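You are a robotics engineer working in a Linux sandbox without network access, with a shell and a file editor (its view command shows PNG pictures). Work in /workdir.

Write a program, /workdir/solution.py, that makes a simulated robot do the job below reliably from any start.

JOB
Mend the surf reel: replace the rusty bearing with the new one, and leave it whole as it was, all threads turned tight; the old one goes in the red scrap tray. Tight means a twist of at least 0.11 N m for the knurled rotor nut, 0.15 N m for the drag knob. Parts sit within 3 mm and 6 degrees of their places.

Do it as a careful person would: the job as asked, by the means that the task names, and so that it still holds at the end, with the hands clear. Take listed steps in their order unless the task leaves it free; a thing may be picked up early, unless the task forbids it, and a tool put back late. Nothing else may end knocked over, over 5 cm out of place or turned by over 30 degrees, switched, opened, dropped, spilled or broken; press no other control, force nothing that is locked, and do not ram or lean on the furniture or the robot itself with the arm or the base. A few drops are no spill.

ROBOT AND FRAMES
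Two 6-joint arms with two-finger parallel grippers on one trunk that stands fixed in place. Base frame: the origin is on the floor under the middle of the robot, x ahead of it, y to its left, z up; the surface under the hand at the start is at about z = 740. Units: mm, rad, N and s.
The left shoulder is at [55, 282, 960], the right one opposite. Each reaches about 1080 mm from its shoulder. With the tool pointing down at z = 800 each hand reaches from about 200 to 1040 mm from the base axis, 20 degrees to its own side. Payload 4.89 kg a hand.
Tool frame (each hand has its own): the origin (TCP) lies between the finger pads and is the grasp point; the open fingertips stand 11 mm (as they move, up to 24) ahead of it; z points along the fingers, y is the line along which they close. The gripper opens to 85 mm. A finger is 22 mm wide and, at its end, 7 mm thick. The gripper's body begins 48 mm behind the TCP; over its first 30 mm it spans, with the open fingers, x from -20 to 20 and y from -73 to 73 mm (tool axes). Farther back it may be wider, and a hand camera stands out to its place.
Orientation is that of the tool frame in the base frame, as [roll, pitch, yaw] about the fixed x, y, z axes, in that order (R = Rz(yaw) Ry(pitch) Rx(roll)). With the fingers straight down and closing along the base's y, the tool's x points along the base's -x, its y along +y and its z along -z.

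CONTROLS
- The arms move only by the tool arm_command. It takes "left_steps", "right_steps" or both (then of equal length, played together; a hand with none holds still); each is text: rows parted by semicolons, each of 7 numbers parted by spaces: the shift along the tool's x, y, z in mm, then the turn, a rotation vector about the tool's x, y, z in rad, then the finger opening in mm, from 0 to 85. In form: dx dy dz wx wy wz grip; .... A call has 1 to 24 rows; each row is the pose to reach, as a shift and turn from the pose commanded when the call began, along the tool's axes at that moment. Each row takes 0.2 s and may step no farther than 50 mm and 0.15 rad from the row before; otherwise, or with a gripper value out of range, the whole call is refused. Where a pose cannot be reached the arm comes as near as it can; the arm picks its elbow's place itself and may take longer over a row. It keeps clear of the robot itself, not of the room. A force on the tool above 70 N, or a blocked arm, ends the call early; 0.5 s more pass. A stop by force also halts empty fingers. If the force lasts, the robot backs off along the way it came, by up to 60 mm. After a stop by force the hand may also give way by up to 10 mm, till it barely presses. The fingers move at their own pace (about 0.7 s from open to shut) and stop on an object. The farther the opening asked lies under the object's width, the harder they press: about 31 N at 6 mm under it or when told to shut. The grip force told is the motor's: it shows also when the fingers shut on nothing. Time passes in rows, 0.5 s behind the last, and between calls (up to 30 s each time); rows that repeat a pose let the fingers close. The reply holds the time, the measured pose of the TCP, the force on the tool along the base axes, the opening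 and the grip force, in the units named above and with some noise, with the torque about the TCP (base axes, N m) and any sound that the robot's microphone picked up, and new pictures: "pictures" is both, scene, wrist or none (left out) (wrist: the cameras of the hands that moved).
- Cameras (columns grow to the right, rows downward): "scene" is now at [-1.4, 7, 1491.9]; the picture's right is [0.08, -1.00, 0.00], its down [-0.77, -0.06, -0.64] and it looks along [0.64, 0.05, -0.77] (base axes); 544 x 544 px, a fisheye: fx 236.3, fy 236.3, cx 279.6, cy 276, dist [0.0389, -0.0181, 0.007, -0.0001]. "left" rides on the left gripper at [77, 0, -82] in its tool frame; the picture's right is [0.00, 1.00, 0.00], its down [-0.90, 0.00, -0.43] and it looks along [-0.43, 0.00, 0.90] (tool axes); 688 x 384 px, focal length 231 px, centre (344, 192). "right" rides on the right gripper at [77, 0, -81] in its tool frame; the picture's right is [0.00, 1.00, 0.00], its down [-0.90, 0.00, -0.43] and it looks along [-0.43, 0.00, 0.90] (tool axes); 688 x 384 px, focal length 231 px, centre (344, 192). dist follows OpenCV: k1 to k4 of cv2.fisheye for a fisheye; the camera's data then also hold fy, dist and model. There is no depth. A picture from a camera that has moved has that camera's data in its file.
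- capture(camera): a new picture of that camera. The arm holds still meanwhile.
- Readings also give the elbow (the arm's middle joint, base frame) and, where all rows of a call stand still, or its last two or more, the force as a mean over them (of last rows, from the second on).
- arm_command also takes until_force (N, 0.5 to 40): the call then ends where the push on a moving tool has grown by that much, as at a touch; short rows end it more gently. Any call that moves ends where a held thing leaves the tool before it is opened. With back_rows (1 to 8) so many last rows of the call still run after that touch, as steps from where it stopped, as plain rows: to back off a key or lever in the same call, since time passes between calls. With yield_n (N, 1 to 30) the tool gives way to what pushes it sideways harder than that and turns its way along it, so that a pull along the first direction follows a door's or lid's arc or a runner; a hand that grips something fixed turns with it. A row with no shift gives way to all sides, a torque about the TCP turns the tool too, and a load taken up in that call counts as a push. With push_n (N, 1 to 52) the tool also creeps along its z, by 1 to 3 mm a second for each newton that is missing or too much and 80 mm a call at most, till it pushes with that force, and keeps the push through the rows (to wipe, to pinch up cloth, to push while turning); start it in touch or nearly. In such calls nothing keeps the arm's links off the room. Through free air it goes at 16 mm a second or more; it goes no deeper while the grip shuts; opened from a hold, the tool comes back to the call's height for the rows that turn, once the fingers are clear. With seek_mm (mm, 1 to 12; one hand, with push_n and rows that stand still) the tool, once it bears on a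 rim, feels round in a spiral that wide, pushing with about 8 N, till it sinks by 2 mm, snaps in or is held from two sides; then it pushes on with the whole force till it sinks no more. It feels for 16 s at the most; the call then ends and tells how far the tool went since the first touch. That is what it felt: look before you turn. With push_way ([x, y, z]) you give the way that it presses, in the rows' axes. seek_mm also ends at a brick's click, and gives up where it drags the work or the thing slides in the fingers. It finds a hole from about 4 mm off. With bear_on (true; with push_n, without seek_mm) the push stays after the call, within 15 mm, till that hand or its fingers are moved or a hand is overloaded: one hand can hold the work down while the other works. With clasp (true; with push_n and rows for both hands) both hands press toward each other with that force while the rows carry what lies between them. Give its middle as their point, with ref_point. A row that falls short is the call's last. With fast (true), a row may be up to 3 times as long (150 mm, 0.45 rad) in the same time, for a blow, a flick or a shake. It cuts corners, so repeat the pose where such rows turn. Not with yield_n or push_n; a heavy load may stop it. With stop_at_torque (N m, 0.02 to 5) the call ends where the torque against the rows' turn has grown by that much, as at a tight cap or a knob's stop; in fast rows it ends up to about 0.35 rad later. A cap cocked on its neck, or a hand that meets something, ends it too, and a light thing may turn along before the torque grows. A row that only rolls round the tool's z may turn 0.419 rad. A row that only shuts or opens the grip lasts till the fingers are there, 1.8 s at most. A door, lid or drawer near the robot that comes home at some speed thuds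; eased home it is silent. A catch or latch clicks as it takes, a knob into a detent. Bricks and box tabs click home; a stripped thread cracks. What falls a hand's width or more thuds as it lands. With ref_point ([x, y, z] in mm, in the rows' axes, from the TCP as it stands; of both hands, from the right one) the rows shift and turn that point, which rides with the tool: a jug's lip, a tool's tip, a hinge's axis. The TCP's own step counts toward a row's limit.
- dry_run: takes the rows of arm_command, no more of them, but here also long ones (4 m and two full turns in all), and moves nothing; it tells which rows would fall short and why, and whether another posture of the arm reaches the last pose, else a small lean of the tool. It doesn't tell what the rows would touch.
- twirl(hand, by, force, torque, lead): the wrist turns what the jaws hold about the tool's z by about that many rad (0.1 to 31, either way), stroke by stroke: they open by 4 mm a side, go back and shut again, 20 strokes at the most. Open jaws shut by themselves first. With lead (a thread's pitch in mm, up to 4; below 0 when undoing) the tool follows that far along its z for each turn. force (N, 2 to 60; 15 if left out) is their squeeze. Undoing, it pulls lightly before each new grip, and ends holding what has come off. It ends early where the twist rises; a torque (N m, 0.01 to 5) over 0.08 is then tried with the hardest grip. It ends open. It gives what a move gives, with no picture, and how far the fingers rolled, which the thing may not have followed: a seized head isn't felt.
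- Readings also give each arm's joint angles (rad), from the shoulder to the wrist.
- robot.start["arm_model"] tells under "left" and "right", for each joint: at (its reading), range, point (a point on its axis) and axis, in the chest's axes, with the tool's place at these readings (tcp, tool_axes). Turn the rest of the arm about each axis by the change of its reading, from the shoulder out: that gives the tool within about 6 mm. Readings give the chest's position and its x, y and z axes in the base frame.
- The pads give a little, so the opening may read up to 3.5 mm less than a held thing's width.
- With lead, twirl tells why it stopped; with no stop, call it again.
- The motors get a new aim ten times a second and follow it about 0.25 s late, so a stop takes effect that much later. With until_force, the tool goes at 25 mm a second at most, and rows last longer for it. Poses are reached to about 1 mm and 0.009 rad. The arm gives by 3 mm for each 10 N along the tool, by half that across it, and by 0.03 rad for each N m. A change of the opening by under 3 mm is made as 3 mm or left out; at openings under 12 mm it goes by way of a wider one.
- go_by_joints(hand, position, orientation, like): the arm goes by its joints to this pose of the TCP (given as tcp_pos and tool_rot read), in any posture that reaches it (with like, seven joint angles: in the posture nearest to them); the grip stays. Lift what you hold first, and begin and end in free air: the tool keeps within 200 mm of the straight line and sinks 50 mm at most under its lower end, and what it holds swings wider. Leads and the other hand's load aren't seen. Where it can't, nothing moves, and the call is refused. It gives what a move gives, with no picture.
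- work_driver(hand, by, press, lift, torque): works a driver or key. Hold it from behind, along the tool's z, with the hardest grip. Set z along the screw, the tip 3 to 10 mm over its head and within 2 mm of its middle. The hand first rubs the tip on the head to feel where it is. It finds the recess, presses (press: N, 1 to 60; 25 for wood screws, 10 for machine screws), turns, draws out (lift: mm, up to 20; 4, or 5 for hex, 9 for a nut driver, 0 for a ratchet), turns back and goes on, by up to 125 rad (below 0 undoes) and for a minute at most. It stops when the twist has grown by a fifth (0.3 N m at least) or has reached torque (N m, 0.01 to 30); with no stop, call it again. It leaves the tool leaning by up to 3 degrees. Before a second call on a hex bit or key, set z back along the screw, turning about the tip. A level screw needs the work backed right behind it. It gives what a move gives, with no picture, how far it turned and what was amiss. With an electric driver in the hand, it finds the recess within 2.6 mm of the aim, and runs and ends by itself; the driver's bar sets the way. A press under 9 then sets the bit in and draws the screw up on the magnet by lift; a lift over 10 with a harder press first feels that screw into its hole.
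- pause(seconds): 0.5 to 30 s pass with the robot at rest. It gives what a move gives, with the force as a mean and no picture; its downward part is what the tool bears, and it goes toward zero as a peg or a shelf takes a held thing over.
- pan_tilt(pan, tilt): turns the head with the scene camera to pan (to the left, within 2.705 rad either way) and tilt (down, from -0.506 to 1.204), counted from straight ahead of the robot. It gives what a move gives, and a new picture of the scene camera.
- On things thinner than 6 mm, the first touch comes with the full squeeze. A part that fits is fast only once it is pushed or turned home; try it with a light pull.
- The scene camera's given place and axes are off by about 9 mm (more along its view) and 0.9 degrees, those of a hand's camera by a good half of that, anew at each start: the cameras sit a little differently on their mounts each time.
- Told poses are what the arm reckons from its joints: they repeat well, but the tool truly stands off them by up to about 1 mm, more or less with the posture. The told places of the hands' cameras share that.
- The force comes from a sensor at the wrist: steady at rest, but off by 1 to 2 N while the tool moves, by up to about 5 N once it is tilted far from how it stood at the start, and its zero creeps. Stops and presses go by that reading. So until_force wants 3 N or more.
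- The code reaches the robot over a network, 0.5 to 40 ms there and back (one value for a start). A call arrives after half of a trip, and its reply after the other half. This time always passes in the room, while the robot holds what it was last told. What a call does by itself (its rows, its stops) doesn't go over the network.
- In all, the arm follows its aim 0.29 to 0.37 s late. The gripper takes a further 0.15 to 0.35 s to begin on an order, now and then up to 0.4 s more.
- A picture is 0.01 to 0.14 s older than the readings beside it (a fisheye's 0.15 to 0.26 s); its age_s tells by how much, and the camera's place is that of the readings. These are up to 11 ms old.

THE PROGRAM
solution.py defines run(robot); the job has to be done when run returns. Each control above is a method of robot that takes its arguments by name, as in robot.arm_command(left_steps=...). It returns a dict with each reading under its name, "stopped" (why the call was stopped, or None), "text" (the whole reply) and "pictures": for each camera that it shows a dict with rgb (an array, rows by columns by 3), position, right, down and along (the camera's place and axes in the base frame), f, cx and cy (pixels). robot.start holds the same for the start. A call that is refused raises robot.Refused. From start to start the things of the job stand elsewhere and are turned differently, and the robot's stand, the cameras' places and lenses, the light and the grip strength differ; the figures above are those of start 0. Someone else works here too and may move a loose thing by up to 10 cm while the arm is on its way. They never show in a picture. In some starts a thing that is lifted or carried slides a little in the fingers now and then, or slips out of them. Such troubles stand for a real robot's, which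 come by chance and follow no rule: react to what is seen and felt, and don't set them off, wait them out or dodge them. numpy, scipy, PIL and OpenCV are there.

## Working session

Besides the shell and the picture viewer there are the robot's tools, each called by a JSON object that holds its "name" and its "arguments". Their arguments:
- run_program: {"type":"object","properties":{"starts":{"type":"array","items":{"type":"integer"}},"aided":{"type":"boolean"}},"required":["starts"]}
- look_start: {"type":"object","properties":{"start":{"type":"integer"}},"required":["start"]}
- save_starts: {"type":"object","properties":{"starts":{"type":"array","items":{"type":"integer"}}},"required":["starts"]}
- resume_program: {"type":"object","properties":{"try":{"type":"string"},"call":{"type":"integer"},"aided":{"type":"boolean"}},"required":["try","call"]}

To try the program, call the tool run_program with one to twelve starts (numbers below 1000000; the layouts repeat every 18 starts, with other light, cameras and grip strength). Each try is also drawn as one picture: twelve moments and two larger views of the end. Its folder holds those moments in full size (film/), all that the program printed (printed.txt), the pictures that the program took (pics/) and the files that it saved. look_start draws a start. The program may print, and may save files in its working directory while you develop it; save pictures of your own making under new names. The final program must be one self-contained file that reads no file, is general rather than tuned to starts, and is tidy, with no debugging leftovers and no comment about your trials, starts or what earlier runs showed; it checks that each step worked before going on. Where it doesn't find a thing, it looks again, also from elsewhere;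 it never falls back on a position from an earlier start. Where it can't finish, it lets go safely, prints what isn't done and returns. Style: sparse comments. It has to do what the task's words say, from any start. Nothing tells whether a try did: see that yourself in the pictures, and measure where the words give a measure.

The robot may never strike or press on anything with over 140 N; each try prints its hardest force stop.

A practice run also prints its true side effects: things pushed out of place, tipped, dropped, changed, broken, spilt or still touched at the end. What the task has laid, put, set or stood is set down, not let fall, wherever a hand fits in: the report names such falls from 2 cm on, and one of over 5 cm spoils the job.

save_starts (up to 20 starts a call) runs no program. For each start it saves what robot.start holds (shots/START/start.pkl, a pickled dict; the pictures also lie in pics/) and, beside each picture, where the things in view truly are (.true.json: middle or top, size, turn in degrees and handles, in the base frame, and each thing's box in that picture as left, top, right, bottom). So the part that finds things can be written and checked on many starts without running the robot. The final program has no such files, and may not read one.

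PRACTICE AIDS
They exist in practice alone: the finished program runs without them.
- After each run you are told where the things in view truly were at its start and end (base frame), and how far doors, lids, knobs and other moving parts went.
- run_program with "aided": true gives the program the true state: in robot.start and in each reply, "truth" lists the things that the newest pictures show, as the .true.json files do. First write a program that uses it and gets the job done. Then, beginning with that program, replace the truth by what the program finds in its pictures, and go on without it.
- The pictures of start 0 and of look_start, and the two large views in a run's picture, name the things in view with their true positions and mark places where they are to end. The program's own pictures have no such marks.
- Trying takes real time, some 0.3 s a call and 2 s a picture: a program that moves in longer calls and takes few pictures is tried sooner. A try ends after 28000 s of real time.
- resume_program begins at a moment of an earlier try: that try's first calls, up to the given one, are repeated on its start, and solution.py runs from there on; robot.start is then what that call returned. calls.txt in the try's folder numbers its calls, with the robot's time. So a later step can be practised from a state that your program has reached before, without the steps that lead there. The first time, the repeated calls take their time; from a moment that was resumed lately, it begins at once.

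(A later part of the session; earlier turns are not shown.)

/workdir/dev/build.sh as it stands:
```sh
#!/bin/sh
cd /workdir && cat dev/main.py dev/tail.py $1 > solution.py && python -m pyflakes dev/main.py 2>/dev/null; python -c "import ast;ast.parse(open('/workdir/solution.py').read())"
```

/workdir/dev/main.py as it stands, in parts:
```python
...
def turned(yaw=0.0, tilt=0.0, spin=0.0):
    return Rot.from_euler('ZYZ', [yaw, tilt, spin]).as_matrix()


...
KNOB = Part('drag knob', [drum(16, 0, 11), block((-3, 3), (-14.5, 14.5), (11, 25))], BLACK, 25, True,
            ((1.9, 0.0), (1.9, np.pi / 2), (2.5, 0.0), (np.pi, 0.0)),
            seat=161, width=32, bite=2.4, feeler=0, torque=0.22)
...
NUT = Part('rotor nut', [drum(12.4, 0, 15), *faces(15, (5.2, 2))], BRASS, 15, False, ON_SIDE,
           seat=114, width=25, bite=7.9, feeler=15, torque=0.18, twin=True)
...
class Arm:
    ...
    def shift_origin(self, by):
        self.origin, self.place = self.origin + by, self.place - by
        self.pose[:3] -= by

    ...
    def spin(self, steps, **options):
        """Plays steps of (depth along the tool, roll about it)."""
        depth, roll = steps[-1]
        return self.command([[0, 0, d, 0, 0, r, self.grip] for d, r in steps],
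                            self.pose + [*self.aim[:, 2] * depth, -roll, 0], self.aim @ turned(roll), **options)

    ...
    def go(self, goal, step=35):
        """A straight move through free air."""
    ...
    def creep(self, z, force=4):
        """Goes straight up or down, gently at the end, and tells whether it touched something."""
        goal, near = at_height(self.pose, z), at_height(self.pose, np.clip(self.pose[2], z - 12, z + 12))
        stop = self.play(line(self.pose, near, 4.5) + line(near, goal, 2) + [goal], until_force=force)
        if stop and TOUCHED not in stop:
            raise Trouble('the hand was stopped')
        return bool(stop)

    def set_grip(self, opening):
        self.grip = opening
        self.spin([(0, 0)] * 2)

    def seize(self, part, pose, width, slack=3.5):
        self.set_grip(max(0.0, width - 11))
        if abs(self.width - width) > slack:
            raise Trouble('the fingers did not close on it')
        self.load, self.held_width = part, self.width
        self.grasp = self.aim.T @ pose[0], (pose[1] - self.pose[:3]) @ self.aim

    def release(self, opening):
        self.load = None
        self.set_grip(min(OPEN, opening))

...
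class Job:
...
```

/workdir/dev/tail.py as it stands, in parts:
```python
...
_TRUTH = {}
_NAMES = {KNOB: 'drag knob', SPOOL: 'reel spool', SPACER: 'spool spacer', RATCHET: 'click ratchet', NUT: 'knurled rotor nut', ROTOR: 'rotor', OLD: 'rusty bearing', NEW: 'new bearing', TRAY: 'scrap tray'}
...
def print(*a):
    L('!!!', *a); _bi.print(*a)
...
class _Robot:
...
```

{"name": "run_program", "arguments": {"starts": [0,3,7,16], "aided": true}}

```text
start 0: the program ran to its end; ended at 944 s after 475 calls; force stops 0; side effects: none; picture: runs/022_start0/film.png
truly, at the start (base frame, mm): new bearing middle [533.0, 24.0, 744.0], turned 53.0 degrees; rotor middle [600.0, -100.0, 866.0], turned -90.0 degrees; reel spool middle [592.0, -100.0, 879.0], turned -90.0 degrees; drag knob middle [592.0, -100.0, 913.0], turned -90.0 degrees; red scrap tray top [622.0, 140.0, 744.0], turned -90.0 degrees; scrap tray middle [622.0, 140.0, 752.0], turned -90.0 degrees; leaflet middle [800.0, 24.0, 883.0], turned -87.0 degrees
truly, at the end (base frame, mm): new bearing middle [592.0, -100.0, 837.0], turned 87.0 degrees; rotor middle [601.0, -100.0, 866.0], turned -93.0 degrees; reel spool middle [592.0, -100.0, 879.0], turned -94.0 degrees; drag knob middle [592.0, -100.0, 914.0], turned -87.0 degrees; rusty bearing middle [623.0, 139.0, 748.0], turned -90.0 degrees; red scrap tray top [622.0, 140.0, 744.0], turned -90.0 degrees; leaflet middle [800.0, 24.0, 883.0], turned -87.0 degrees; scrap tray middle [622.0, 140.0, 752.0], turned -90.0 degrees
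The reel is mended.

start 3: the program ran to its end; ended at 1046 s after 519 calls; force stops 0; side effects: none; picture: runs/022_start3/film.png
truly, at the start (base frame, mm): new bearing middle [698.0, 196.0, 744.0], turned -127.0 degrees; rotor middle [700.0, -100.0, 866.0], turned -90.0 degrees; reel spool middle [692.0, -100.0, 879.0], turned -90.0 degrees; drag knob middle [692.0, -100.0, 913.0], turned -90.0 degrees; red scrap tray top [687.0, 86.0, 744.0], turned 150.0 degrees; locking peg middle [505.0, 508.0, 750.0], turned 0.0 degrees; locking peg middle [605.0, 508.0, 750.0], turned 0.0 degrees; scrap tray middle [687.0, 86.0, 752.0], turned 150.0 degrees; wing nut middle [420.0, 508.0, 750.0], turned 0.0 degrees
truly, at the end (base frame, mm): new bearing middle [692.0, -100.0, 836.0], turned -128.0 degrees; rotor middle [700.0, -100.0, 866.0], turned -91.0 degrees; reel spool middle [692.0, -100.0, 879.0], turned -97.0 degrees; drag knob middle [692.0, -100.0, 914.0], turned 84.0 degrees; rusty bearing middle [687.0, 87.0, 748.0], turned -73.0 degrees; red scrap tray top [687.0, 86.0, 744.0], turned 150.0 degrees; leaflet middle [916.0, 5.0, 883.0], turned -90.0 degrees; scrap tray middle [687.0, 86.0, 752.0], turned 150.0 degrees
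spacer: it slipped out of the fingers
rotor nut: it slipped out of the fingers
The reel is mended.

start 7: the program ran to its end; ended at 941 s after 482 calls; force stops 0; side effects: none; picture: runs/022_start7/film.png
truly, at the start (base frame, mm): new bearing middle [519.0, 97.0, 744.0], turned 99.0 degrees; rotor middle [600.0, -100.0, 866.0], turned -90.0 degrees; reel spool middle [592.0, -100.0, 879.0], turned -90.0 degrees; drag knob middle [592.0, -100.0, 913.0], turned -90.0 degrees; red scrap tray top [640.0, 41.0, 744.0], turned 93.0 degrees
truly, at the end (base frame, mm): new bearing middle [592.0, -100.0, 837.0], turned 105.0 degrees; rotor middle [600.0, -100.0, 866.0], turned -89.0 degrees; reel spool middle [592.0, -100.0, 879.0], turned -95.0 degrees; drag knob middle [592.0, -100.0, 914.0], turned -91.0 degrees; rusty bearing middle [641.0, 41.0, 748.0], turned -93.0 degrees; red scrap tray top [640.0, 41.0, 744.0], turned 93.0 degrees; leaflet middle [818.0, 5.0, 883.0], turned -89.0 degrees; scrap tray middle [640.0, 41.0, 752.0], turned 93.0 degrees
The reel is mended.

start 16: the program ran to its end; ended at 946 s after 492 calls; force stops 1, the hardest at 70 N; side effects: none; picture: runs/022_start16/film.png
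truly, at the start (base frame, mm): new bearing middle [502.0, -62.0, 744.0], turned -158.0 degrees; rotor middle [600.0, -100.0, 866.0], turned -90.0 degrees; reel spool middle [592.0, -100.0, 879.0], turned -90.0 degrees; drag knob middle [592.0, -100.0, 913.0], turned -90.0 degrees; red scrap tray top [509.0, 128.0, 744.0], turned 76.0 degrees; scrap tray middle [509.0, 128.0, 752.0], turned 76.0 degrees; leaflet middle [809.0, 30.0, 883.0], turned -90.0 degrees
truly, at the end (base frame, mm): new bearing middle [592.0, -100.0, 837.0], turned -163.0 degrees; rotor middle [600.0, -101.0, 866.0], turned -91.0 degrees; reel spool middle [592.0, -100.0, 879.0], turned -98.0 degrees; drag knob middle [592.0, -100.0, 914.0], turned -92.0 degrees; rusty bearing middle [510.0, 126.0, 748.0], turned -90.0 degrees; red scrap tray top [509.0, 128.0, 744.0], turned 76.0 degrees; leaflet middle [809.0, 30.0, 883.0], turned -90.0 degrees; scrap tray middle [509.0, 128.0, 752.0], turned 76.0 degrees
spool: the hand was stopped
The reel is mended.
```

```bash
cd /workdir/runs; grep -hE "origin" 022_*/log.txt; echo; grep -n -B12 -A30 '!!! spool' 022_start16/log.txt | cut -c1-230
```

```text
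   origin [593.03 -99.19 740.  ] mount [-2.41 -3.25  2.8   0.32 -0.15  0.45] TRUE [-1.03 -0.81] yaw -90.0 tilt 0 foot [161. 186.]
   origin [593.02 -99.2  739.48] mount [-2.39 -3.48  3.26  0.32 -0.15  0.45] TRUE [-1.02 -0.8 ] yaw -90.0 tilt 0 foot [161. 186.]
   origin [ 591.62 -100.82  740.  ] mount [ 2.41  0.51 -0.24  0.06  0.21 -0.31] TRUE [0.38 0.82] yaw -90.0 tilt 0 foot [161. 186.]
   origin [ 591.62 -100.82  739.28] mount [ 2.45  0.18  0.36  0.06  0.2  -0.32] TRUE [0.38 0.82] yaw -90.0 tilt 0 foot [161. 186.]
   origin [692.07 -98.85 740.  ] mount [-0.02  7.01 -4.69  0.23 -0.23  0.18] TRUE [-0.07 -1.15] yaw -90.0 tilt 0 foot [161. 186.]
   origin [692.07 -98.86 739.38] mount [-0.04  6.73 -4.15  0.23 -0.22  0.16] TRUE [-0.07 -1.14] yaw -90.0 tilt 0 foot [161. 186.]
   origin [593.03 -99.81 740.  ] mount [ 1.9  -3.49 -3.72 -0.2   0.07 -0.56] TRUE [-1.03 -0.19] yaw -90.0 tilt 0 foot [161. 186.]
   origin [593.02 -99.82 739.78] mount [ 2.   -3.58 -3.53 -0.2   0.04 -0.59] TRUE [-1.02 -0.18] yaw -90.0 tilt 0 foot [161. 186.]

459-   #392 t757 n4 g45  [  30.28 -211.68  238.32] j-0.05 F [-0.7, -0.5, -1.0] T-0.02 w 55.6  
460-   #393 t760 n8 g45  [  0.48   0.62 239.02] j0.32 F [-0.1, -1.1, -0.5] T-0.01 w 55.6  
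461-   > slide_on spool
462-     #394 t764 n20 g45 {'until_force': 4} [  0.78   0.82 173.72] j0.32 F [-0.3, -0.5, 1.0] T0.01 w 55.6 TOUCH 
463-     = 117.0
464-     TRUE [0.38 0.82] yaw -89.0 tilt 0 foot [117. 161.]
465-   #395 t765 n2 g68  [  0.78   0.82 173.62] j0.32 F [-0.26, -0.53, 0.46] T0.00 w 67.7  
466-   #396 t767 n4 g68  [  0.68   0.72 206.82] j0.32 F [-0.6, -0.6, -0.4] T-0.02 w 67.7  
467-   > feel spool
468-     #398 t768 n2 g68  [  0.38  -0.18 206.62] j0.32 F [-0.4, -0.4, -0.1] T-0.02 w 67.7  
469-     #399 t769 n2 g12  [  0.38  -0.18 206.72] j0.32 F [-0.37, -0.65, -0.16] T-0.01 w 12.1  
470-     #400 t772 n10 g12 {'until_force': 4} [ -0.02   0.12 185.72] j0.32 F [-3.0, -1.6, 11.0] T-0.03 w 12.1 stopped in row 10 (right hand): the force on the tool passed its limit at 70 N (the readings are from after the stop); t
471: !!! spool: the hand was stopped
472- > recover spool
473-   #401 t774 n3 g12  [ -0.42   0.12 206.72] j0.32 F [0.0, -0.6, 0.0] T-0.02 w 12.1  
474-   > feel spool
475-     #403 t776 n10 g12 {'until_force': 4} [ -0.42   0.22 185.72] j0.32 F [-0.3, -0.8, 0.6] T0.00 w 12.1 TOUCH 
476-     #404 t777 n3 g12  [ -0.52   0.32 206.62] j0.32 F [-0.3, -0.8, 0.4] T0.00 w 12.1  
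477-     = True
478-     TRUE [0.38 0.82] yaw -89.0 tilt 0 foot [117. 161.]
479-   TRUE [0.38 0.82] yaw -89.0 tilt 0 foot [117. 161.]
480- > put_on spool
481-   #406 t779 n2 g68  [ -0.62   0.32 206.72] j0.32 F [-0.37, -0.83, -0.02] T-0.01 w 68.0  
482-   #407 t782 n12 g68 {'until_force': 7} [ -0.12   0.32 174.02] j0.32 F [-0.4, -0.9, 1.1] T-0.01 w 68.0  
483-   #408 t783 n2 g45  [ -0.22   0.42 174.22] j0.32 F [-0.6, -0.54, 1.08] T-0.01 w 55.6  
484-   > slide_on spool
485-     #409 t784 n5 g45 {'until_force': 4} [ -0.22   0.42 174.22] j0.32 F [-0.2, -0.5, 1.0] T-0.01 w 55.6 TOUCH 
486-     = 117.0
487-     TRUE [0.38 0.82] yaw -89.0 tilt 1 foot [117. 162.]
488-   #410 t786 n2 g68  [ -0.22   0.52 174.22] j0.32 F [-0.37, -0.81, 0.85] T-0.01 w 67.7  
489-   #411 t787 n4 g68  [ -0.32  -0.28 206.42] j0.32 F [-0.1, -0.2, -0.1] T-0.03 w 67.7  
490-   > feel spool
491-     #413 t789 n2 g12  [ -0.32  -0.28 206.42] j0.32 F [-0.15, -0.51, -0.19] T-0.02 w 12.4  
492-     #414 t792 n10 g12 {'until_force': 4} [ -0.52  -0.08 186.32] j0.32 F [-0.6, -0.5, 0.9] T-0.01 w 12.4 TOUCH 
493-     #415 t793 n3 g12  [ -0.42  -0.18 206.32] j0.32 F [-0.5, -0.4, 0.0] T-0.02 w 12.4  
494-     = True
495-     TRUE [0.38 0.82] yaw -89.0 tilt 0 foot [117. 161.]
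496-   TRUE [0.38 0.82] yaw -89.0 tilt 0 foot [117. 161.]
497- > put_on drag knob
498-   > look_at drag knob
499-     #417 t795 n5 g12  [ -30.42 -135.18  206.12] j0.10 F [0.1, -0.3, 0.3] T-0.01 w 12.4  
500-     #418 t796 n2 g85  [ -29.42 -134.88  206.02] j0.10 F [-0.05, -0.55, 0.35] T-0.01 w 84.8  
501-     #419 t798 n4 g85  [ -29.82 -134.68  125.22] j0.10 F [-0.4, -0.7, 0.8] T-0.01 w 84.8  
```

```bash
cd /workdir/runs; sed -n 1,75p 022_start0/log.txt | cut -c1-200
```

```text
 > survey
   #2 t4 n6 g85  [599.4 -99.7 389.5] j0.32 F [0.0, -0.2, 0.0] T0.03 w 85.2  
   #5 t6 n6 g85  [  -0.1 -170.1  389.6] j0.04 F [0.3, 0.3, -0.2] T0.00 w 85.2  
   #8 t10 n12 g85  [ -1.  200.3 389.5] j0.59 F [0.5, -0.4, -0.1] T0.02 w 85.2  
   #11 t12 n8 g85  [ 40.5  59.8 235.2] j0.39 F [0.0, 0.2, -0.1] T0.01 w 85.2  
   #14 t13 n5 g85  [ 40.5 -60.5 235. ] j0.21 F [0.0, 0.1, -0.2] T0.03 w 85.2  
   #17 t17 n14 g85  [ -0.4  -0.1 214.8] j1.90 F [0.1, 0.1, 0.1] T0.02 w 85.2  
   #20 t20 n14 g85  [  0.1   0.  214.7] j0.33 F [-0.1, -0.3, 0.1] T0.01 w 85.2  
   #23 t24 n14 g85  [  0.1   0.  214.7] j-1.24 F [-0.2, -0.2, 0.1] T0.04 w 85.2  
   origin [593.03 -99.19 740.  ] mount [-2.41 -3.25  2.8   0.32 -0.15  0.45] TRUE [-1.03 -0.81] yaw -90.0 tilt 0 foot [161. 186.]
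   #25 t27 n14 g85  [ -0.33   0.29 230.4 ] j0.33 F [-0.1, -0.2, -0.2] T0.02 w 85.2  
   #26 t29 n2 g0  [ -0.33   0.29 230.4 ] j0.33 F [0.11, -0.19, 0.02] T0.03 w 0.0  
   #27 t32 n11 g0 {'until_force': 4} [  0.57   0.29 209.7 ] j0.33 F [0.0, -0.4, 1.2] T0.01 w 0.0 TOUCH 
   #28 t33 n2 g0  [  0.37   0.19 224.52] j0.33 F [0.2, -0.1, -0.2] T-0.01 w 0.0  
   origin [593.02 -99.2  739.48] mount [-2.39 -3.48  3.26  0.32 -0.15  0.45] TRUE [-1.02 -0.8 ] yaw -90.0 tilt 0 foot [161. 186.]
   spot 0 pic 1 scrap tray True ([ 32.1  241.45] yaw 90 tilt 0 m0.77 s1.00) TRUE [ 28.98 239.2 ] yaw -90.0 tilt 0 foot [ 0. 24.]
   spot 1 pic 1 new bearing True ([-58.8  124.27] yaw 0 tilt 0 m0.50 s1.00) ([ 272.44 -155.63] yaw -163 tilt 90 m0.07 s0.74) TRUE [-60.02 123.2 ] yaw 53.0 tilt 0 foot [0. 9.]
 > take_off drag knob
   #30 t36 n2 g44  [  0.38   0.3  224.52] j0.33 F [0.19, -0.09, -0.32] T0.00 w 43.5  
   #31 t37 n2 g44  [  0.28   0.3  222.42] j0.33 F [0.5, -0.1, -0.2] T0.00 w 43.5  
   #32 t40 n13 g44 {'until_force': 7} [  0.18  -0.   187.32] j0.33 F [0.1, -0.1, 0.5] T0.02 w 43.5  
   #33 t41 n2 g21  [  0.18  -0.5  187.52] j0.33 F [-0.09, -1.24, 0.76] T0.01 w 32.1  
   > unscrew drag knob
     #34 t43 n2 g44  [  0.18  -0.5  187.52] j0.33 F [0.17, -0.39, 0.5] T0.02 w 44.1  
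     #35 t44 n1 g44  [  0.18  -0.5  187.52] j0.33 F [0.2, 0.1, 0.4] T0.02 w 44.1  
     #36 t46 n9 g44  [  0.08  -0.4  187.52] j2.85 F [0.23, -0.04, 0.41] T0.00 w 44.1  
     #37 t48 n2 g21  [ -0.12  -0.1  187.72] j2.85 F [-0.29, 0.67, 0.61] T0.00 w 31.5  
     #38 t52 n18 g21  [ -0.22  -0.4  188.62] j-2.85 F [0.09, 0.46, -4.57] T0.02 w 31.5  
     #39 t54 n2 g44  [ -0.12  -0.4  188.72] j-2.85 F [-0.33, 0.07, -0.25] T0.02 w 44.4  
     #40 t55 n1 g44  [ -0.22  -0.4  188.62] j-2.85 F [-0.1, 0.3, 0.0] T0.01 w 44.4  
     #41 t58 n16 g44  [ -0.02  -0.3  188.42] j2.85 F [0.23, 0.12, -0.17] T0.01 w 44.4  
     #42 t60 n2 g21  [ -0.12  -0.   188.62] j2.85 F [0.04, 1.0, 0.39] T-0.01 w 30.9  
     #43 t64 n18 g21  [ -0.12  -0.3  189.42] j-2.85 F [0.26, 0.33, -4.36] T0.01 w 30.9  
     #44 t66 n2 g44  [ -0.12  -0.3  189.42] j-2.85 F [-0.16, -0.09, 0.23] T0.01 w 44.4  
     #45 t67 n1 g44  [ -0.12  -0.3  189.42] j-2.85 F [0.1, -0.1, 0.4] T0.01 w 44.4  
     #46 t71 n16 g44  [  0.08  -0.1  189.12] j2.85 F [0.12, 0.16, 0.09] T0.04 w 44.4  
     #47 t73 n2 g21  [ -0.12   0.1  189.22] j2.85 F [-0.43, 0.47, 0.39] T0.03 w 31.5  
     #48 t77 n18 g21  [  0.08  -0.4  190.42] j-2.85 F [0.37, 0.16, -4.97] T0.01 w 31.5  
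     #49 t79 n2 g44  [  0.08  -0.4  190.42] j-2.85 F [0.07, -0.22, -0.1] T0.01 w 44.4  
     #50 t80 n1 g44  [  0.08  -0.4  190.32] j-2.85 F [0.2, -0.3, 0.1] T0.01 w 44.4  
     #51 t84 n16 g44  [  0.28  -0.5  189.92] j2.85 F [0.07, 0.09, 0.08] T0.00 w 44.4  
     #52 t85 n2 g21  [ -0.02  -0.   190.12] j2.85 F [-0.71, 1.25, 0.54] T0.01 w 32.1  
     #53 t89 n18 g21  [ -0.12  -0.4  190.62] j-2.85 F [0.17, 0.8, -5.54] T0.03 w 32.1  
     #54 t91 n2 g44  [ -0.12  -0.4  190.62] j-2.85 F [-0.04, 0.19, -0.31] T0.02 w 44.1  
     #55 t92 n1 g44  [ -0.02  -0.4  190.62] j-2.85 F [0.4, 0.2, -0.1] T0.03 w 44.1  
     #56 t96 n16 g44  [ -0.22  -0.3  190.72] j2.85 F [0.22, -0.05, 0.1] T0.04 w 44.1  
     #57 t98 n2 g21  [ -0.32  -0.1  190.82] j2.85 F [-0.2, 0.42, 0.3] T0.03 w 31.5  
     #58 t102 n18 g21  [ -0.32  -0.4  192.12] j-2.85 F [0.35, 0.82, -4.93] T0.02 w 31.5  
     #59 t104 n2 g44  [ -0.32  -0.3  192.12] j-2.85 F [0.12, 0.21, -0.11] T0.02 w 43.5  
     #60 t105 n1 g44  [ -0.32  -0.3  192.12] j-2.85 F [0.4, 0.4, 0.0] T0.02 w 43.5  
     #61 t108 n16 g44  [  0.08  -0.2  191.92] j2.85 F [0.11, 0.01, 0.36] T0.03 w 43.5  
     #62 t110 n2 g21  [ -0.02   0.1  192.02] j2.85 F [-0.25, 0.85, 0.88] T0.01 w 31.5  
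     #63 t114 n18 g21  [  0.08  -0.4  193.02] j-2.85 F [0.38, 0.04, -4.64] T0.03 w 31.5  
     #64 t116 n2 g44  [  0.08  -0.4  193.02] j-2.85 F [-0.14, -0.16, 0.09] T0.03 w 44.1  
     #65 t117 n1 g44  [  0.08  -0.4  193.02] j-2.85 F [0.1, 0.3, 0.3] T0.03 w 44.1  
     #66 t121 n16 g44  [ -0.02  -0.4  193.02] j2.85 F [0.26, 0.17, 0.15] T0.03 w 44.1  
     #67 t122 n2 g21  [ -0.22  -0.1  193.22] j2.85 F [-0.15, 0.88, 0.43] T0.01 w 31.5  
     #68 t126 n18 g21  [ -0.02  -0.7  195.82] j-2.85 F [-0.16, -0.19, -0.33] T0.02 w 31.5  
     #69 t128 n6 g21 {'until_force': 6} [ -0.02  -0.5  203.72] j-2.84 F [0.5, 0.5, -0.2] T0.01 w 31.5  
     TRUE [-1.02 -0.8 ] yaw 34.0 tilt 0 foot [177. 202.]
   #70 t129 n2 g21  [ -0.02  -0.7  208.42] j-2.84 F [0.0, -0.5, -0.6] T-0.02 w 31.5  
   > bring
     #72 t134 n22 g21  [ -26.02 -118.7   208.02] j-0.25 F [0.1, 0.7, 0.3] T0.02 w 31.5  
     #73 t136 n4 g21  [ -29.52 -135.6   207.92] j0.10 F [0.3, 0.5, 0.1] T0.03 w 31.5  
     #74 t137 n4 g21  [ -30.02 -134.2   111.12] j0.10 F [-0.4, 0.2, 0.7] T0.04 w 31.5  
     = [ -30.   -135.     25.97    0.      0.  ]
   > set_down
     #75 t142 n22 g21 {'until_force': 4} [ -30.62 -134.3    26.62] j0.10 F [-0.1, 0.2, 0.3] T0.04 w 31.5 TOUCH 
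     #76 t144 n2 g44  [ -30.62 -134.3    26.52] j0.10 F [-0.12, 0.06, 0.41] T0.03 w 43.2  
     #77 t146 n8 g44  [ -30.42 -134.1   109.42] j0.10 F [0.4, 0.1, 0.1] T0.01 w 43.2  
   TRUE [ -30.02 -134.8 ] yaw -148.0 tilt 0 foot [ 0. 25.]
 > take_off spool
   #79 t148 n4 g44  [ -30.52 -134.1   206.52] j0.10 F [-0.2, -0.2, 0.1] T-0.01 w 43.2  
   #80 t149 n5 g44  [  0.28  -0.2  206.82] j0.32 F [0.6, -0.5, 0.6] T0.02 w 43.2  
   #81 t151 n2 g68  [  0.28  -0.3  206.82] j0.32 F [0.44, -0.32, 0.24] T0.02 w 68.4  
```

```bash
cd /workdir/runs; awk '/> scrap/,/> put_on rotor$/' 022_start0/log.txt | cut -c1-190 | head -120
```

```text
 > scrap rusty bearing
   > look_at scrap tray
     #182 t365 n4 g85  [ -59.62 -284.9   204.12] j-0.21 F [0.4, -0.3, 0.1] T0.02 w 85.2  
     #183 t369 n17 g85  [ 30.78 241.8  204.82] j0.62 F [-0.3, -0.4, 0.3] T0.02 w 85.2  
     #184 t370 n2 g85  [ 32.58 241.1  204.02] j0.61 F [-0.3, 0.2, 0.2] T0.01 w 85.2  
     #185 t372 n4 g85  [ 32.18 241.9  123.42] j0.61 F [0.3, -0.4, 0.3] T0.05 w 85.2  
     spot 2 pic 9 scrap tray True ([ 31.28 239.3 ] yaw 89 tilt 0 m0.83 s1.00) TRUE [ 28.98 239.2 ] yaw -90.0 tilt 0 foot [ 0. 24.]
     = True
     TRUE [ 28.98 239.2 ] yaw -90.0 tilt 0 foot [ 0. 24.]
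   #188 t373 n4 g85  [ 32.08 241.5  209.12] j0.61 F [0.2, -0.1, -0.1] T0.03 w 85.2  
   #189 t376 n8 g85  [ -4.02  -0.7  208.72] j0.35 F [0.4, 0.0, 0.2] T0.06 w 85.2  
   #190 t377 n2 g40  [ -3.92  -0.6  208.62] j0.36 F [0.19, -0.13, 0.06] T0.08 w 39.9  
   #191 t382 n22 g40 {'until_force': 7} [ -3.32  -0.5  122.72] j0.35 F [0.6, -0.5, 0.1] T0.08 w 39.9  
   #192 t384 n3 g40 {'until_force': 7} [ -3.52  -0.5  118.92] j0.35 F [0.3, -0.2, -0.1] T0.05 w 39.9  
   #193 t385 n2 g17  [ -3.52  -0.4  119.02] j0.35 F [0.44, 0.11, -0.02] T0.01 w 27.9  
   > wring_off rusty bearing
     #194 t389 n16 g17  [ -3.52  -0.1  122.72] j0.36 F [-0.1, -3.6, -5.4] T-0.01 w 27.9  
     #195 t393 n16 g17  [ -3.42  -0.2  128.12] j0.36 F [-0.1, -0.2, -6.0] T0.03 w 27.9  
     #196 t397 n16 g17  [ -3.32   0.1  133.32] j0.36 F [-1.5, -3.3, -5.8] T-0.03 w 27.9  
     #197 t401 n16 g17  [ -3.42  -0.   138.82] j0.36 F [-0.7, -3.3, -6.1] T-0.01 w 27.9  
     #198 t405 n16 g17  [ -3.22  -0.   144.22] j0.36 F [-1.5, -3.2, -5.4] T0.00 w 27.9  
     #199 t408 n16 g17  [ -3.32   0.1  149.32] j0.36 F [-1.1, 0.2, -5.8] T-0.01 w 27.9  
     #200 t412 n16 g17  [ -3.32  -0.1  155.02] j0.35 F [-1.1, -0.1, -5.5] T0.02 w 27.9  
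     #201 t416 n16 g17  [ -3.52   0.1  161.92] j0.35 F [0.1, -0.1, -0.2] T0.07 w 27.9  
     #202 t420 n16 g17  [ -3.62   0.4  167.52] j0.35 F [0.4, -0.3, -0.4] T0.07 w 27.9  
   #203 t422 n5 g17  [ -3.42   0.3  209.22] j0.35 F [0.0, -0.3, -0.4] T0.02 w 27.9  
   > bring
     #205 t423 n2 g17  [ -3.32  -0.   229.62] j0.35 F [0.5, 0.1, -0.6] T0.05 w 27.9  
     #206 t425 n8 g17  [ 27.08 239.   229.42] j0.65 F [0.1, -0.8, -0.5] T0.09 w 27.9  
     #207 t427 n5 g17  [ 27.58 238.8  112.22] j0.65 F [0.4, -1.0, 0.4] T0.12 w 27.9  
     = [ 27.15 238.94  31.49   0.     0.38]
   spot 3 pic 10 scrap tray True ([ 37.15 239.34] yaw 90 tilt 0 m0.80 s0.98) TRUE [ 28.98 239.2 ] yaw -90.0 tilt 0 foot [ 0. 24.]
   > set_down
     #209 t432 n22 g17 {'until_force': 4} [ 27.48 238.6   31.32] j0.65 F [0.7, -0.4, 0.6] T0.08 w 27.9 TOUCH 
     #210 t434 n2 g40  [ 27.48 238.6   31.32] j0.65 F [0.55, -0.5, 0.35] T0.07 w 39.9  
     #211 t436 n8 g40  [ 27.38 238.5  111.92] j0.65 F [0.6, -0.5, -0.5] T0.06 w 39.9  
   > look_at rusty bearing
     #213 t437 n2 g40  [ 27.28 238.4  113.02] j0.65 F [0.3, -0.9, -0.7] T0.09 w 39.9  
     #214 t438 n4 g40  [ 31.08 239.6  112.52] j0.62 F [0.0, -0.4, -0.1] T0.04 w 39.9  
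     #215 t441 n2 g85  [ 31.08 239.6  112.52] j0.62 F [0.38, -0.43, 0.02] T0.04 w 85.2  
     spot 4 pic 11 rusty bearing True ([ 30.23 239.19] yaw 0 tilt 0 m0.34 s1.00) TRUE [ 29.98 238.2 ] yaw -90.0 tilt 0 foot [ 4. 13.]
     = True
     TRUE [ 29.98 238.2 ] yaw -90.0 tilt 0 foot [ 4. 13.]
   TRUE [ 29.98 238.2 ] yaw -90.0 tilt 0 foot [ 4. 13.]
 > put_on new bearing
   > look_at new bearing
     #218 t443 n6 g85  [-59.22 124.6  113.02] j0.55 F [0.4, 0.1, 0.3] T0.00 w 85.2  
     #219 t444 n2 g85  [-59.32 124.7  109.62] j0.55 F [0.2, -0.2, 0.4] T0.04 w 85.2  
     spot 5 pic 12 new bearing True ([-59.1  123.42] yaw 0 tilt 0 m0.47 s1.00) ([-13.15 236.31] yaw 0 tilt 0 m0.07 s0.48) ([-92.69 -86.28] yaw 0 tilt 0 m0.22 s0.75) TRUE [-60.02 123.2 ] yaw 
     = True
     TRUE [-60.02 123.2 ] yaw 53.0 tilt 0 foot [0. 9.]
   > pick new bearing
     #222 t446 n6 g85  [-59.12 123.   109.22] j1.14 F [0.1, -0.4, 0.0] T0.02 w 85.2  
     #223 t448 n2 g41  [-59.12 123.   109.32] j1.14 F [0.0, -0.16, 0.01] T0.02 w 41.1  
     #224 t453 n22 g41 {'until_force': 7} [-58.82 123.4   26.02] j1.14 F [0.1, -0.3, 0.1] T0.03 w 41.1  
     #225 t454 n1 g41 {'until_force': 7} [-58.72 123.4   26.02] j1.14 F [0.08, -0.28, 0.22] T0.03 w 41.1  
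     #226 t456 n2 g17  [-58.72 123.4   26.12] j1.14 F [0.06, -0.31, 0.29] T0.03 w 27.9  
     #227 t458 n9 g17  [-59.02 123.3  111.02] j1.14 F [-0.1, -0.6, -1.0] T0.01 w 27.9  
     TRUE [-60.02 123.2 ] yaw 53.0 tilt 0 foot [85. 94.]
   #229 t460 n4 g17  [-58.82 123.2  207.82] j1.14 F [0.5, -0.1, -0.1] T0.01 w 27.9  
   #230 t461 n6 g17  [ -0.52  -0.9  208.52] j0.33 F [0.2, -0.6, -0.1] T0.01 w 27.9  
   > slide_on new bearing
     #231 t465 n21 g17 {'until_force': 4} [ -0.52  -0.4  148.12] j0.33 F [-0.1, -0.4, 0.8] T0.02 w 27.9 TOUCH 
     #232 t469 n16 g17 {'push_n': 14} [  0.48  -0.4  134.12] j0.32 F [0.2, -1.5, 7.1] T0.09 w 27.9  
     = 108.1189776342649
     TRUE [-1.02 -0.8 ] yaw 87.0 tilt 0 foot [108. 117.]
   #233 t471 n2 g40  [  0.48  -0.4  134.12] j0.32 F [-0.14, -0.32, 0.12] T0.02 w 39.9  
   #234 t473 n8 g40  [ -0.12  -0.6  205.02] j0.32 F [0.2, -0.1, -0.1] T0.01 w 39.9  
   > press_home new bearing
     #236 t474 n2 g40  [ -0.12  -0.6  204.92] j0.32 F [0.2, 0.0, -0.2] T0.01 w 39.9  
     #237 t476 n2 g40  [ -0.02  -0.4  207.12] j0.33 F [-0.1, 0.2, -0.4] T0.00 w 39.9  
     #238 t477 n2 g15  [ -0.02  -0.4  207.02] j0.33 F [-0.01, 0.16, -0.24] T-0.01 w 14.7  
     #239 t481 n21 g15 {'until_force': 4} [ -0.22  -0.2  141.42] j0.32 F [0.2, -0.4, 0.5] T0.03 w 14.7 TOUCH 
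     #240 t485 n14 g15 {'push_n': 45} [  0.08   0.4  125.62] j0.32 F [-7.37, -2.84, 33.61] T0.05 w 13.5  
     #241 t487 n9 g15  [ -0.82  -0.3  196.12] j0.32 F [0.0, 0.2, -0.5] T0.02 w 14.4  
     #242 t488 n2 g15  [  0.58  -0.3  206.62] j0.32 F [-0.2, -0.1, -0.6] T0.02 w 14.4  
     TRUE [-1.02 -0.8 ] yaw 87.0 tilt 0 foot [ 92. 101.]
   > feel new bearing
     #244 t493 n22 g15 {'until_force': 4} [  0.98  -0.   126.02] j0.32 F [0.0, 0.3, 0.4] T0.05 w 14.4  
     #245 t494 n3 g15 {'until_force': 4} [  0.98  -0.   125.62] j0.32 F [0.3, -0.2, 0.8] T0.05 w 14.4 TOUCH 
     #246 t497 n8 g15  [  0.58  -0.1  206.72] j0.32 F [0.2, -0.1, -0.5] T0.01 w 14.4  
     = True
     TRUE [-1.02 -0.8 ] yaw 87.0 tilt 0 foot [ 92. 101.]
   TRUE [-1.02 -0.8 ] yaw 87.0 tilt 0 foot [ 92. 101.]
 > put_on rotor
```

```bash
cd /workdir/runs; for r in 0 3 7 16; do awk '/> screw/{p=1} /> feel/{p=0} p' 022_start$r/log.txt | awk '/TORQ/{p=1} /TRUE/{p=0;print ""} p{for(i=1;i<=NF;i++) if($i~/^T-?[0-9]/) printf "%s ",$i}'; done; grep -B6 -A42 '!!! spacer' 022_start3/log.txt | cut -c1-220
```

```text
T-0.06 T0.03 T0.04 T0.04 T0.05 T0.16 T0.20 T0.22 
T-0.45 T0.01 T0.01 T0.03 T0.03 T0.14 T0.17 T0.14 T0.29 
T-0.11 T-0.02 T-0.01 T0.00 T0.01 T0.09 T0.14 T0.19 
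T-0.50 T-0.04 T-0.04 T0.01 T-0.01 T0.10 T0.11 T0.14 T0.15 T0.16 T0.23 
T-0.07 T-0.02 T-0.01 T-0.03 T-0.02 T0.13 T0.15 
T-0.23 T-0.02 T-0.02 T-0.03 T-0.03 T0.11 T0.12 T0.14 T0.13 T0.19 
T-0.10 T-0.01 T-0.01 T0.00 T0.01 T0.12 T0.13 T0.19 
T-0.29 T0.00 T0.00 T-0.01 T-0.01 T0.14 T0.13 T0.14 T0.19 T0.16 T0.23 
   #95 t178 n8 g68  [ -1.17   0.06 206.22] j0.28 F [-0.1, -0.3, 0.1] T-0.03 w 67.6  
   #96 t180 n2 g31  [ -1.07  -0.14 206.32] j0.28 F [-0.03, -0.17, 0.28] T-0.03 w 30.8  
   #97 t181 n2 g31  [ -0.07   0.06 206.32] j0.28 F [-0.4, -0.4, 0.1] T-0.03 w 30.8  
   #98 t184 n15 g31 {'until_force': 7} [  0.03   0.16 161.82] j0.28 F [0.6, 0.6, 0.3] T-0.03 w 30.8  
   #99 t186 n2 g8  [  0.03  -0.74 161.92] j0.28 F [0.37, -1.39, 0.84] T-0.02 w 18.8  
   #100 t188 n5 g8  [ -0.07   0.36 207.02] j0.28 F [0.0, -0.3, 0.4] T-0.03 w 7.6 LOST 
 !!! spacer: it slipped out of the fingers
 > recover spacer
   #101 t189 n2 g8  [  0.03   0.26 206.92] j0.28 F [-0.1, 0.1, 0.3] T-0.03 w 7.6  
   > feel spacer
     #103 t190 n2 g8  [  0.03   0.26 212.92] j0.28 F [0.1, 0.3, 0.0] T-0.02 w 7.6  
     #104 t191 n2 g12  [ -0.07   0.26 212.92] j0.28 F [0.01, 0.31, 0.02] T-0.03 w 11.6  
     #105 t195 n16 g12 {'until_force': 4} [  0.03   0.46 166.72] j0.28 F [-0.1, 0.3, 1.4] T0.01 w 11.6 TOUCH 
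     #106 t197 n5 g12  [  0.43   0.26 206.52] j0.28 F [0.0, 0.2, -0.2] T-0.02 w 11.6  
     = True
 > take_off spacer
   #108 t198 n2 g31  [  0.43   0.26 206.52] j0.28 F [0.08, 0.33, -0.25] T-0.03 w 31.6  
   #109 t202 n15 g31 {'until_force': 7} [  0.23   0.36 161.32] j0.28 F [0.2, 0.1, 0.7] T0.00 w 31.6  
   #110 t203 n2 g8  [  0.53  -1.04 161.52] j0.28 F [0.12, -2.27, 0.47] T0.00 w 18.8  
   #111 t205 n5 g8  [  0.23   0.06 207.72] j0.28 F [0.3, -0.1, 0.5] T0.00 w 18.8  
   > bring
     #113 t207 n7 g8  [ -90.07 -179.64  207.52] j0.01 F [0.2, 0.5, 0.3] T-0.01 w 18.8  
     #114 t209 n4 g8  [ -89.77 -179.54  110.72] j0.02 F [-0.9, 0.4, 1.1] T-0.01 w 18.8  
     = [ -89.78 -179.73   25.59    0.     -0.  ]
   > set_down
     #115 t214 n22 g8 {'until_force': 4} [ -89.47 -179.64   25.62] j0.02 F [0.2, 0.3, 1.2] T0.00 w 18.8 TOUCH 
     #116 t216 n2 g31  [ -89.47 -179.64   25.62] j0.02 F [-0.1, 0.11, 0.66] T0.00 w 30.8  
     #117 t218 n8 g31  [ -89.77 -179.54  109.22] j0.02 F [0.4, -0.1, 0.0] T-0.02 w 30.8  
 > take_off click ratchet
   #119 t219 n4 g31  [ -89.87 -179.74  206.62] j0.02 F [-0.2, 0.0, -0.2] T-0.03 w 30.8  
   #120 t222 n7 g31  [ -0.77   0.46 207.12] j0.28 F [-0.1, -0.3, 0.3] T-0.01 w 30.8  
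   #121 t223 n2 g37  [ -0.77   0.36 207.02] j0.28 F [-0.14, -0.22, 0.33] T0.01 w 36.8  
   #122 t227 n16 g37 {'until_force': 7} [ -0.17   0.26 155.82] j0.28 F [0.1, -0.2, 0.8] T0.00 w 36.8  
   #123 t228 n2 g14  [  0.03  -0.64 155.62] j0.28 F [0.25, -2.25, 1.08] T-0.01 w 24.8  
   #124 t230 n6 g14  [  0.13  -0.04 207.22] j0.28 F [0.6, 0.1, -0.1] T-0.04 w 24.8  
   > bring
     #126 t232 n6 g14  [  44.73 -120.34  207.42] j-0.50 F [-0.4, 0.4, 0.2] T-0.02 w 24.8  
     #127 t234 n4 g14  [  44.63 -120.04  110.22] j-0.50 F [-0.2, -0.3, 0.7] T-0.01 w 24.8  
     = [  44.55 -120.03   25.34    0.6     0.  ]
   > set_down
     #128 t239 n22 g14 {'until_force': 4} [  44.43 -119.94   25.62] j-0.50 F [0.3, 0.1, 1.5] T-0.01 w 24.8 TOUCH 
     #129 t241 n2 g37  [  44.43 -119.94   25.62] j-0.51 F [0.26, 0.44, 0.81] T0.00 w 36.8  
     #130 t243 n8 g37  [  44.23 -119.94  109.12] j-0.51 F [0.0, 0.7, -0.1] T-0.01 w 36.8  
 > take_off rotor nut
   #132 t244 n4 g37  [  44.43 -119.84  206.82] j-0.50 F [0.0, -0.4, -0.1] T-0.02 w 36.8  
   #133 t246 n6 g37  [ -0.47   0.06 206.82] j0.28 F [0.2, -0.6, 0.5] T-0.02 w 36.8  
   #134 t247 n2 g33  [ -0.47  -0.04 206.82] j0.28 F [0.3, -0.46, 0.51] T-0.02 w 32.8  
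   #135 t252 n18 g33 {'until_force': 7} [  0.13   0.26 146.12] j0.28 F [-0.3, 0.3, 0.8] T0.01 w 32.8  
   #136 t253 n2 g14  [  0.03  -1.24 146.22] j0.28 F [-0.42, -2.19, 0.94] T-0.02 w 24.8  
```

```bash
cd /workdir/runs; awk '/> screw drag/{p=1} /> feel/{p=0} p' 022_start3/log.txt | tail -32 | cut -c1-170; grep -h -E "TORQ|snug" 020_start16/log.txt 020_start7/log.txt 019_start3/log.txt| cut -c1-220; ls 022_start3; grep -n -m3 -B1 -A3 "stop_at_torque" 022_start3/calls.txt | cut -c1-300 | head -20
```

```text
     #483 t970 n1 g44  [ -0.17  -0.24 189.62] j0.37 F [0.0, -0.4, 0.2] T-0.01 w 44.0  
     #484 t973 n10 g44  [ -0.17  -0.14 189.82] j-2.85 F [0.03, -0.28, -0.03] T0.01 w 44.0  
     #485 t975 n2 g21  [ -0.37  -1.34 190.32] j-2.85 F [0.02, -2.18, 0.37] T-0.02 w 30.8  
     #486 t980 n23 g21 {'stop_at_torque': 0.08} [  0.13  -1.34 189.82] j0.37 F [-0.9, -3.4, 2.6] T0.01 w 30.8  
     #487 t982 n2 g44  [  0.13  -1.44 189.82] j0.37 F [-0.22, -0.17, 0.27] T-0.02 w 44.4  
     #488 t983 n1 g44  [  0.03  -0.24 189.72] j0.37 F [0.0, 0.1, 0.2] T-0.01 w 44.4  
     #489 t986 n10 g44  [  0.03  -0.24 189.72] j-2.85 F [-0.04, 0.25, -0.02] T0.00 w 44.4  
     #490 t987 n2 g21  [  0.13  -1.14 190.12] j-2.85 F [-0.43, -1.48, 0.1] T-0.03 w 30.8  
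     #491 t994 n23 g21 {'stop_at_torque': 0.08} [  0.13  -1.44 189.42] j0.37 F [-1.2, -3.7, 2.1] T0.02 w 30.8  
     #492 t996 n2 g44  [  0.13  -1.54 189.42] j0.37 F [-0.02, -0.02, 0.31] T-0.02 w 43.6  
     #493 t997 n1 g44  [ -0.17  -0.34 189.52] j0.37 F [-0.3, 0.1, 0.2] T-0.02 w 43.6  
     #494 t999 n10 g44  [ -0.27  -0.14 189.12] j-2.85 F [-0.26, 0.13, 0.1] T-0.01 w 43.6  
     #495 t1001 n2 g21  [ -0.27  -1.14 189.12] j-2.85 F [-0.64, -1.82, 0.61] T-0.05 w 31.6  
     #496 t1009 n23 g21 {'stop_at_torque': 0.08} [  0.23  -1.34 188.42] j0.37 F [-1.2, -3.7, 2.9] T-0.01 w 31.6  
     #497 t1011 n2 g44  [  0.23  -1.44 188.52] j0.37 F [-0.61, -0.14, 0.45] T-0.02 w 44.4  
     #498 t1012 n1 g44  [  0.03  -0.14 188.82] j0.37 F [-0.5, 0.3, 0.5] T-0.02 w 44.4  
     #499 t1015 n10 g44  [  0.13  -0.14 188.82] j-2.85 F [0.18, 0.35, 0.15] T-0.03 w 44.4  
     #500 t1016 n2 g21  [  0.43  -1.24 188.92] j-2.85 F [0.13, -1.78, 0.55] T-0.03 w 31.6  
     #501 t1022 n23 g21 {'stop_at_torque': 0.08} [  0.13  -0.84 188.62] j-1.09 F [1.4, 0.1, 0.7] T-0.50 w 31.6 TORQ 
     #502 t1023 n2 g44  [  0.03  -0.74 188.52] j-1.12 F [0.27, -0.21, 0.29] T-0.04 w 44.4  
     #503 t1024 n1 g44  [ -0.07  -0.94 187.12] j-1.12 F [-0.1, 0.0, 0.4] T-0.04 w 44.4  
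     #504 t1026 n4 g44  [ -0.07  -0.84 187.12] j-0.50 F [0.12, -0.16, 0.22] T0.01 w 44.4  
     #505 t1027 n2 g21  [  0.33  -1.24 187.22] j-0.50 F [0.98, -1.12, 0.36] T-0.01 w 32.0  
     #506 t1028 n2 g21  [  0.63  -0.74 187.02] j-0.42 F [3.1, -1.2, 0.0] T0.10 w 31.6  
     #507 t1029 n2 g21  [  0.33  -1.14 186.92] j-0.34 F [1.4, -3.6, 1.1] T0.11 w 31.6  
     #508 t1030 n2 g21  [  0.73  -0.84 186.92] j-0.27 F [2.7, -2.8, 0.4] T0.14 w 31.6  
     #509 t1032 n2 g21  [  1.33  -0.44 187.12] j-0.19 F [5.8, -2.2, 0.4] T0.15 w 30.8  
     #510 t1033 n2 g21  [  0.93  -0.74 187.02] j-0.11 F [3.2, -2.4, 0.7] T0.16 w 31.6  
     #511 t1034 n2 g21  [  0.63  -1.14 187.12] j-0.03 F [3.8, -2.8, 0.0] T0.23 w 31.6  
     TRUE [-0.07 -1.14] yaw 84.0 tilt 0 foot [161. 186.]
   #512 t1036 n2 g44  [  0.73  -1.24 187.12] j-0.02 F [-0.09, -0.2, 0.05] T-0.01 w 44.0  
   #513 t1037 n5 g44  [ -0.57  -0.24 228.62] j-0.01 F [0.4, -0.5, -0.6] T-0.04 w 44.0  
  stroke 6 37.41 t 669.7 [591.9 -99.9 885.3] F [-0.4 -0.6  0.8] Tz -0.07 w 24.0 gf 34.1 j 0.344 TORQ  ([592.0, -100.0, 862.0], -136.0, 0, [854.0, 869.0])
  snug 0.14/-140 0.15/-145 0.17/-149 0.20/-154 total 37.73
  stroke 6 37.59 t 856.1 [ 592.1 -100.1  926.1] F [-1.2 -1.   1.2] Tz -0.3 w 32.0 gf 32.5 j 0.522 TORQ  ([592.0, -100.0, 914.0], -147.0, 0, [901.0, 926.0])
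  snug 0.13/-148 0.17/-148 0.18/-149 0.12/-150 0.12/-151 0.20/-154 0.20/-156 0.21/-159 0.23/-161 total 38.31
  stroke 6 37.52 t 654.1 [ 592.1 -100.   885.5] F [ 0.9 -1.1  0.6] Tz -0.15 w 24.0 gf 38.8 j 0.435 TORQ  ([592.0, -100.0, 862.0], -141.0, 0, [854.0, 869.0])
  snug 0.13/-142 0.17/-146 0.19/-150 total 37.76
  stroke 6 37.36 t 836.7 [592.1 -99.9 926.9] F [ 1.1 -0.6  1.6] Tz -0.23 w 31.7 gf 33.4 j 0.279 TORQ  ([592.0, -100.0, 914.0], -98.0, 0, [901.0, 926.0])
  snug 0.12/-98 0.15/-99 0.17/-101 0.17/-103 0.22/-105 total 37.76
calls.txt
film
film.png
log.txt
pics
printed.txt
solution.py
spots.pkl
```

```bash
cd /workdir; tail -5 runs/022_start0/calls.txt | cut -c1-200; tail -5 runs/022_start3/calls.txt | cut -c1-200;  grep -n -A4 "> feel rotor nut" runs/022_start3/log.txt | tail -5; grep -n -A3 "> feel rotor nut" runs/022_start0/log.txt; cat > dev/exp1.py <<'E'


def run(robot):
    job = Job(_Robot(robot)); arm = job.arm
    big = arm.place[0] > 650
    arm.shift_origin(np.array([692.07, -98.86, -0.62]) if big else np.array([593.02, -99.2, -0.52]))
    part = KNOB if arm.place[2] > 215 else NUT
    name = _NAMES[part]
    arm.go([0, 0, 230, 0, 0]); arm.set_grip(part.spread); arm.creep(part.seat + part.hold, force=7)
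    def yaw():
        r = job.robot.capture(camera='right'); return _TRUTH[name]['yaw']
    arm.spin([(0, 0)] * 4); idle = arm.twist
    out = ['%s yaw %s' % (name, yaw())]
    arm.seize(part, (turned(), np.zeros(3)), part.width)
    for sign, n in ((-1, 16), (1, 40)):
        for k in range(n):
            arm.spin([(0, sign * 0.05)] * 3)
            out.append('%.2f/%d' % (arm.twist - idle, yaw() if k % 2 else _TRUTH[name]['yaw']))
        out.append('|')
    _bi.print(' '.join(out))
    arm.release(part.spread)
E
dev/build.sh dev/exp1.py
```

```text
471 936.6 s arm_command
472 938.3 s arm_command
473 940.8 s arm_command
474 942.0 s arm_command
475 943.6 s arm_command
515 1038.8 s arm_command
516 1040.5 s arm_command
517 1043.1 s arm_command
518 1044.4 s arm_command
519 1046.1 s arm_command
411:   > feel rotor nut
412-     #362 t741 n6 g33  [ -0.27   0.16 206.42] j0.27 F [-0.5, 0.3, -0.4] T-0.02 w 32.8  
413-     #363 t743 n2 g15  [ -0.27   0.16 206.32] j0.27 F [-0.16, 0.1, -0.3] T-0.03 w 14.8  
414-     #364 t747 n17 g15 {'until_force': 4} [  0.33   0.36 154.22] j0.28 F [-0.4, 0.2, 1.1] T0.00 w 14.8 TOUCH 
415-     #365 t748 n6 g15  [  0.83   0.26 206.22] j0.27 F [-0.1, 0.6, -0.1] T-0.03 w 14.8  
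373:   > feel rotor nut
374-     #332 t670 n6 g33  [  0.28   0.2  206.92] j0.32 F [-0.1, 0.2, 0.2] T0.02 w 32.7  
375-     #333 t671 n2 g15  [  0.28   0.2  207.02] j0.32 F [-0.03, 0.04, -0.06] T0.02 w 14.7  
376-     #334 t675 n17 g15 {'until_force': 4} [  0.48   0.3  153.82] j0.32 F [0.3, -0.3, 0.9] T0.04 w 14.7 TOUCH 
```

{"name": "resume_program", "arguments": {"try": "022_start3", "call": 519, "aided": true}}

```text
start 3: the program ran to its end; ended at 1130 s after 91 calls; force stops 0; side effects: none; picture: runs/023_start3/film.png
truly, at the start (base frame, mm): new bearing middle [698.0, 196.0, 744.0], turned -127.0 degrees; rotor middle [700.0, -100.0, 866.0], turned -90.0 degrees; reel spool middle [692.0, -100.0, 879.0], turned -90.0 degrees; drag knob middle [692.0, -100.0, 913.0], turned -90.0 degrees; red scrap tray top [687.0, 86.0, 744.0], turned 150.0 degrees; locking peg middle [505.0, 508.0, 750.0], turned 0.0 degrees; locking peg middle [605.0, 508.0, 750.0], turned 0.0 degrees; scrap tray middle [687.0, 86.0, 752.0], turned 150.0 degrees; wing nut middle [420.0, 508.0, 750.0], turned 0.0 degrees
truly, at the end (base frame, mm): new bearing middle [692.0, -100.0, 836.0], turned -128.0 degrees; rotor middle [700.0, -100.0, 866.0], turned -91.0 degrees; reel spool middle [692.0, -100.0, 879.0], turned -145.0 degrees; drag knob middle [692.0, -100.0, 914.0], turned 35.0 degrees; red scrap tray top [687.0, 86.0, 744.0], turned 150.0 degrees; leaflet middle [916.0, 5.0, 883.0], turned -90.0 degrees; scrap tray middle [687.0, 86.0, 752.0], turned 150.0 degrees
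drag knob yaw 84.0 -0.05/86 -0.02/88 -0.05/90 -0.04/92 -0.07/94 -0.02/96 -0.09/99 -0.06/101 -0.01/103 -0.06/105 -0.05/107 -0.03/109 -0.09/111 -0.07/114 -0.02/116 -0.03/119 | 0.10/116 0.09/114 0.09/111 0.09/109 0.11/106 0.10/104 0.11/101 0.13/99 0.13/96 0.15/94 0.13/91 0.08/88 0.17/86 0.14/83 0.17/81 0.18/78 0.17/76 0.19/73 0.15/71 0.18/69 0.19/66 0.24/64 0.21/62 0.20/59 0.21/57 0.23/55 0.21/53 0.23/50 0.20/48 0.24/47 0.23/45 0.22/44 0.21/43 0.22/42 0.25/41 0.22/40 0.26/39 0.24/38 0.25/37 0.27/35 |
```

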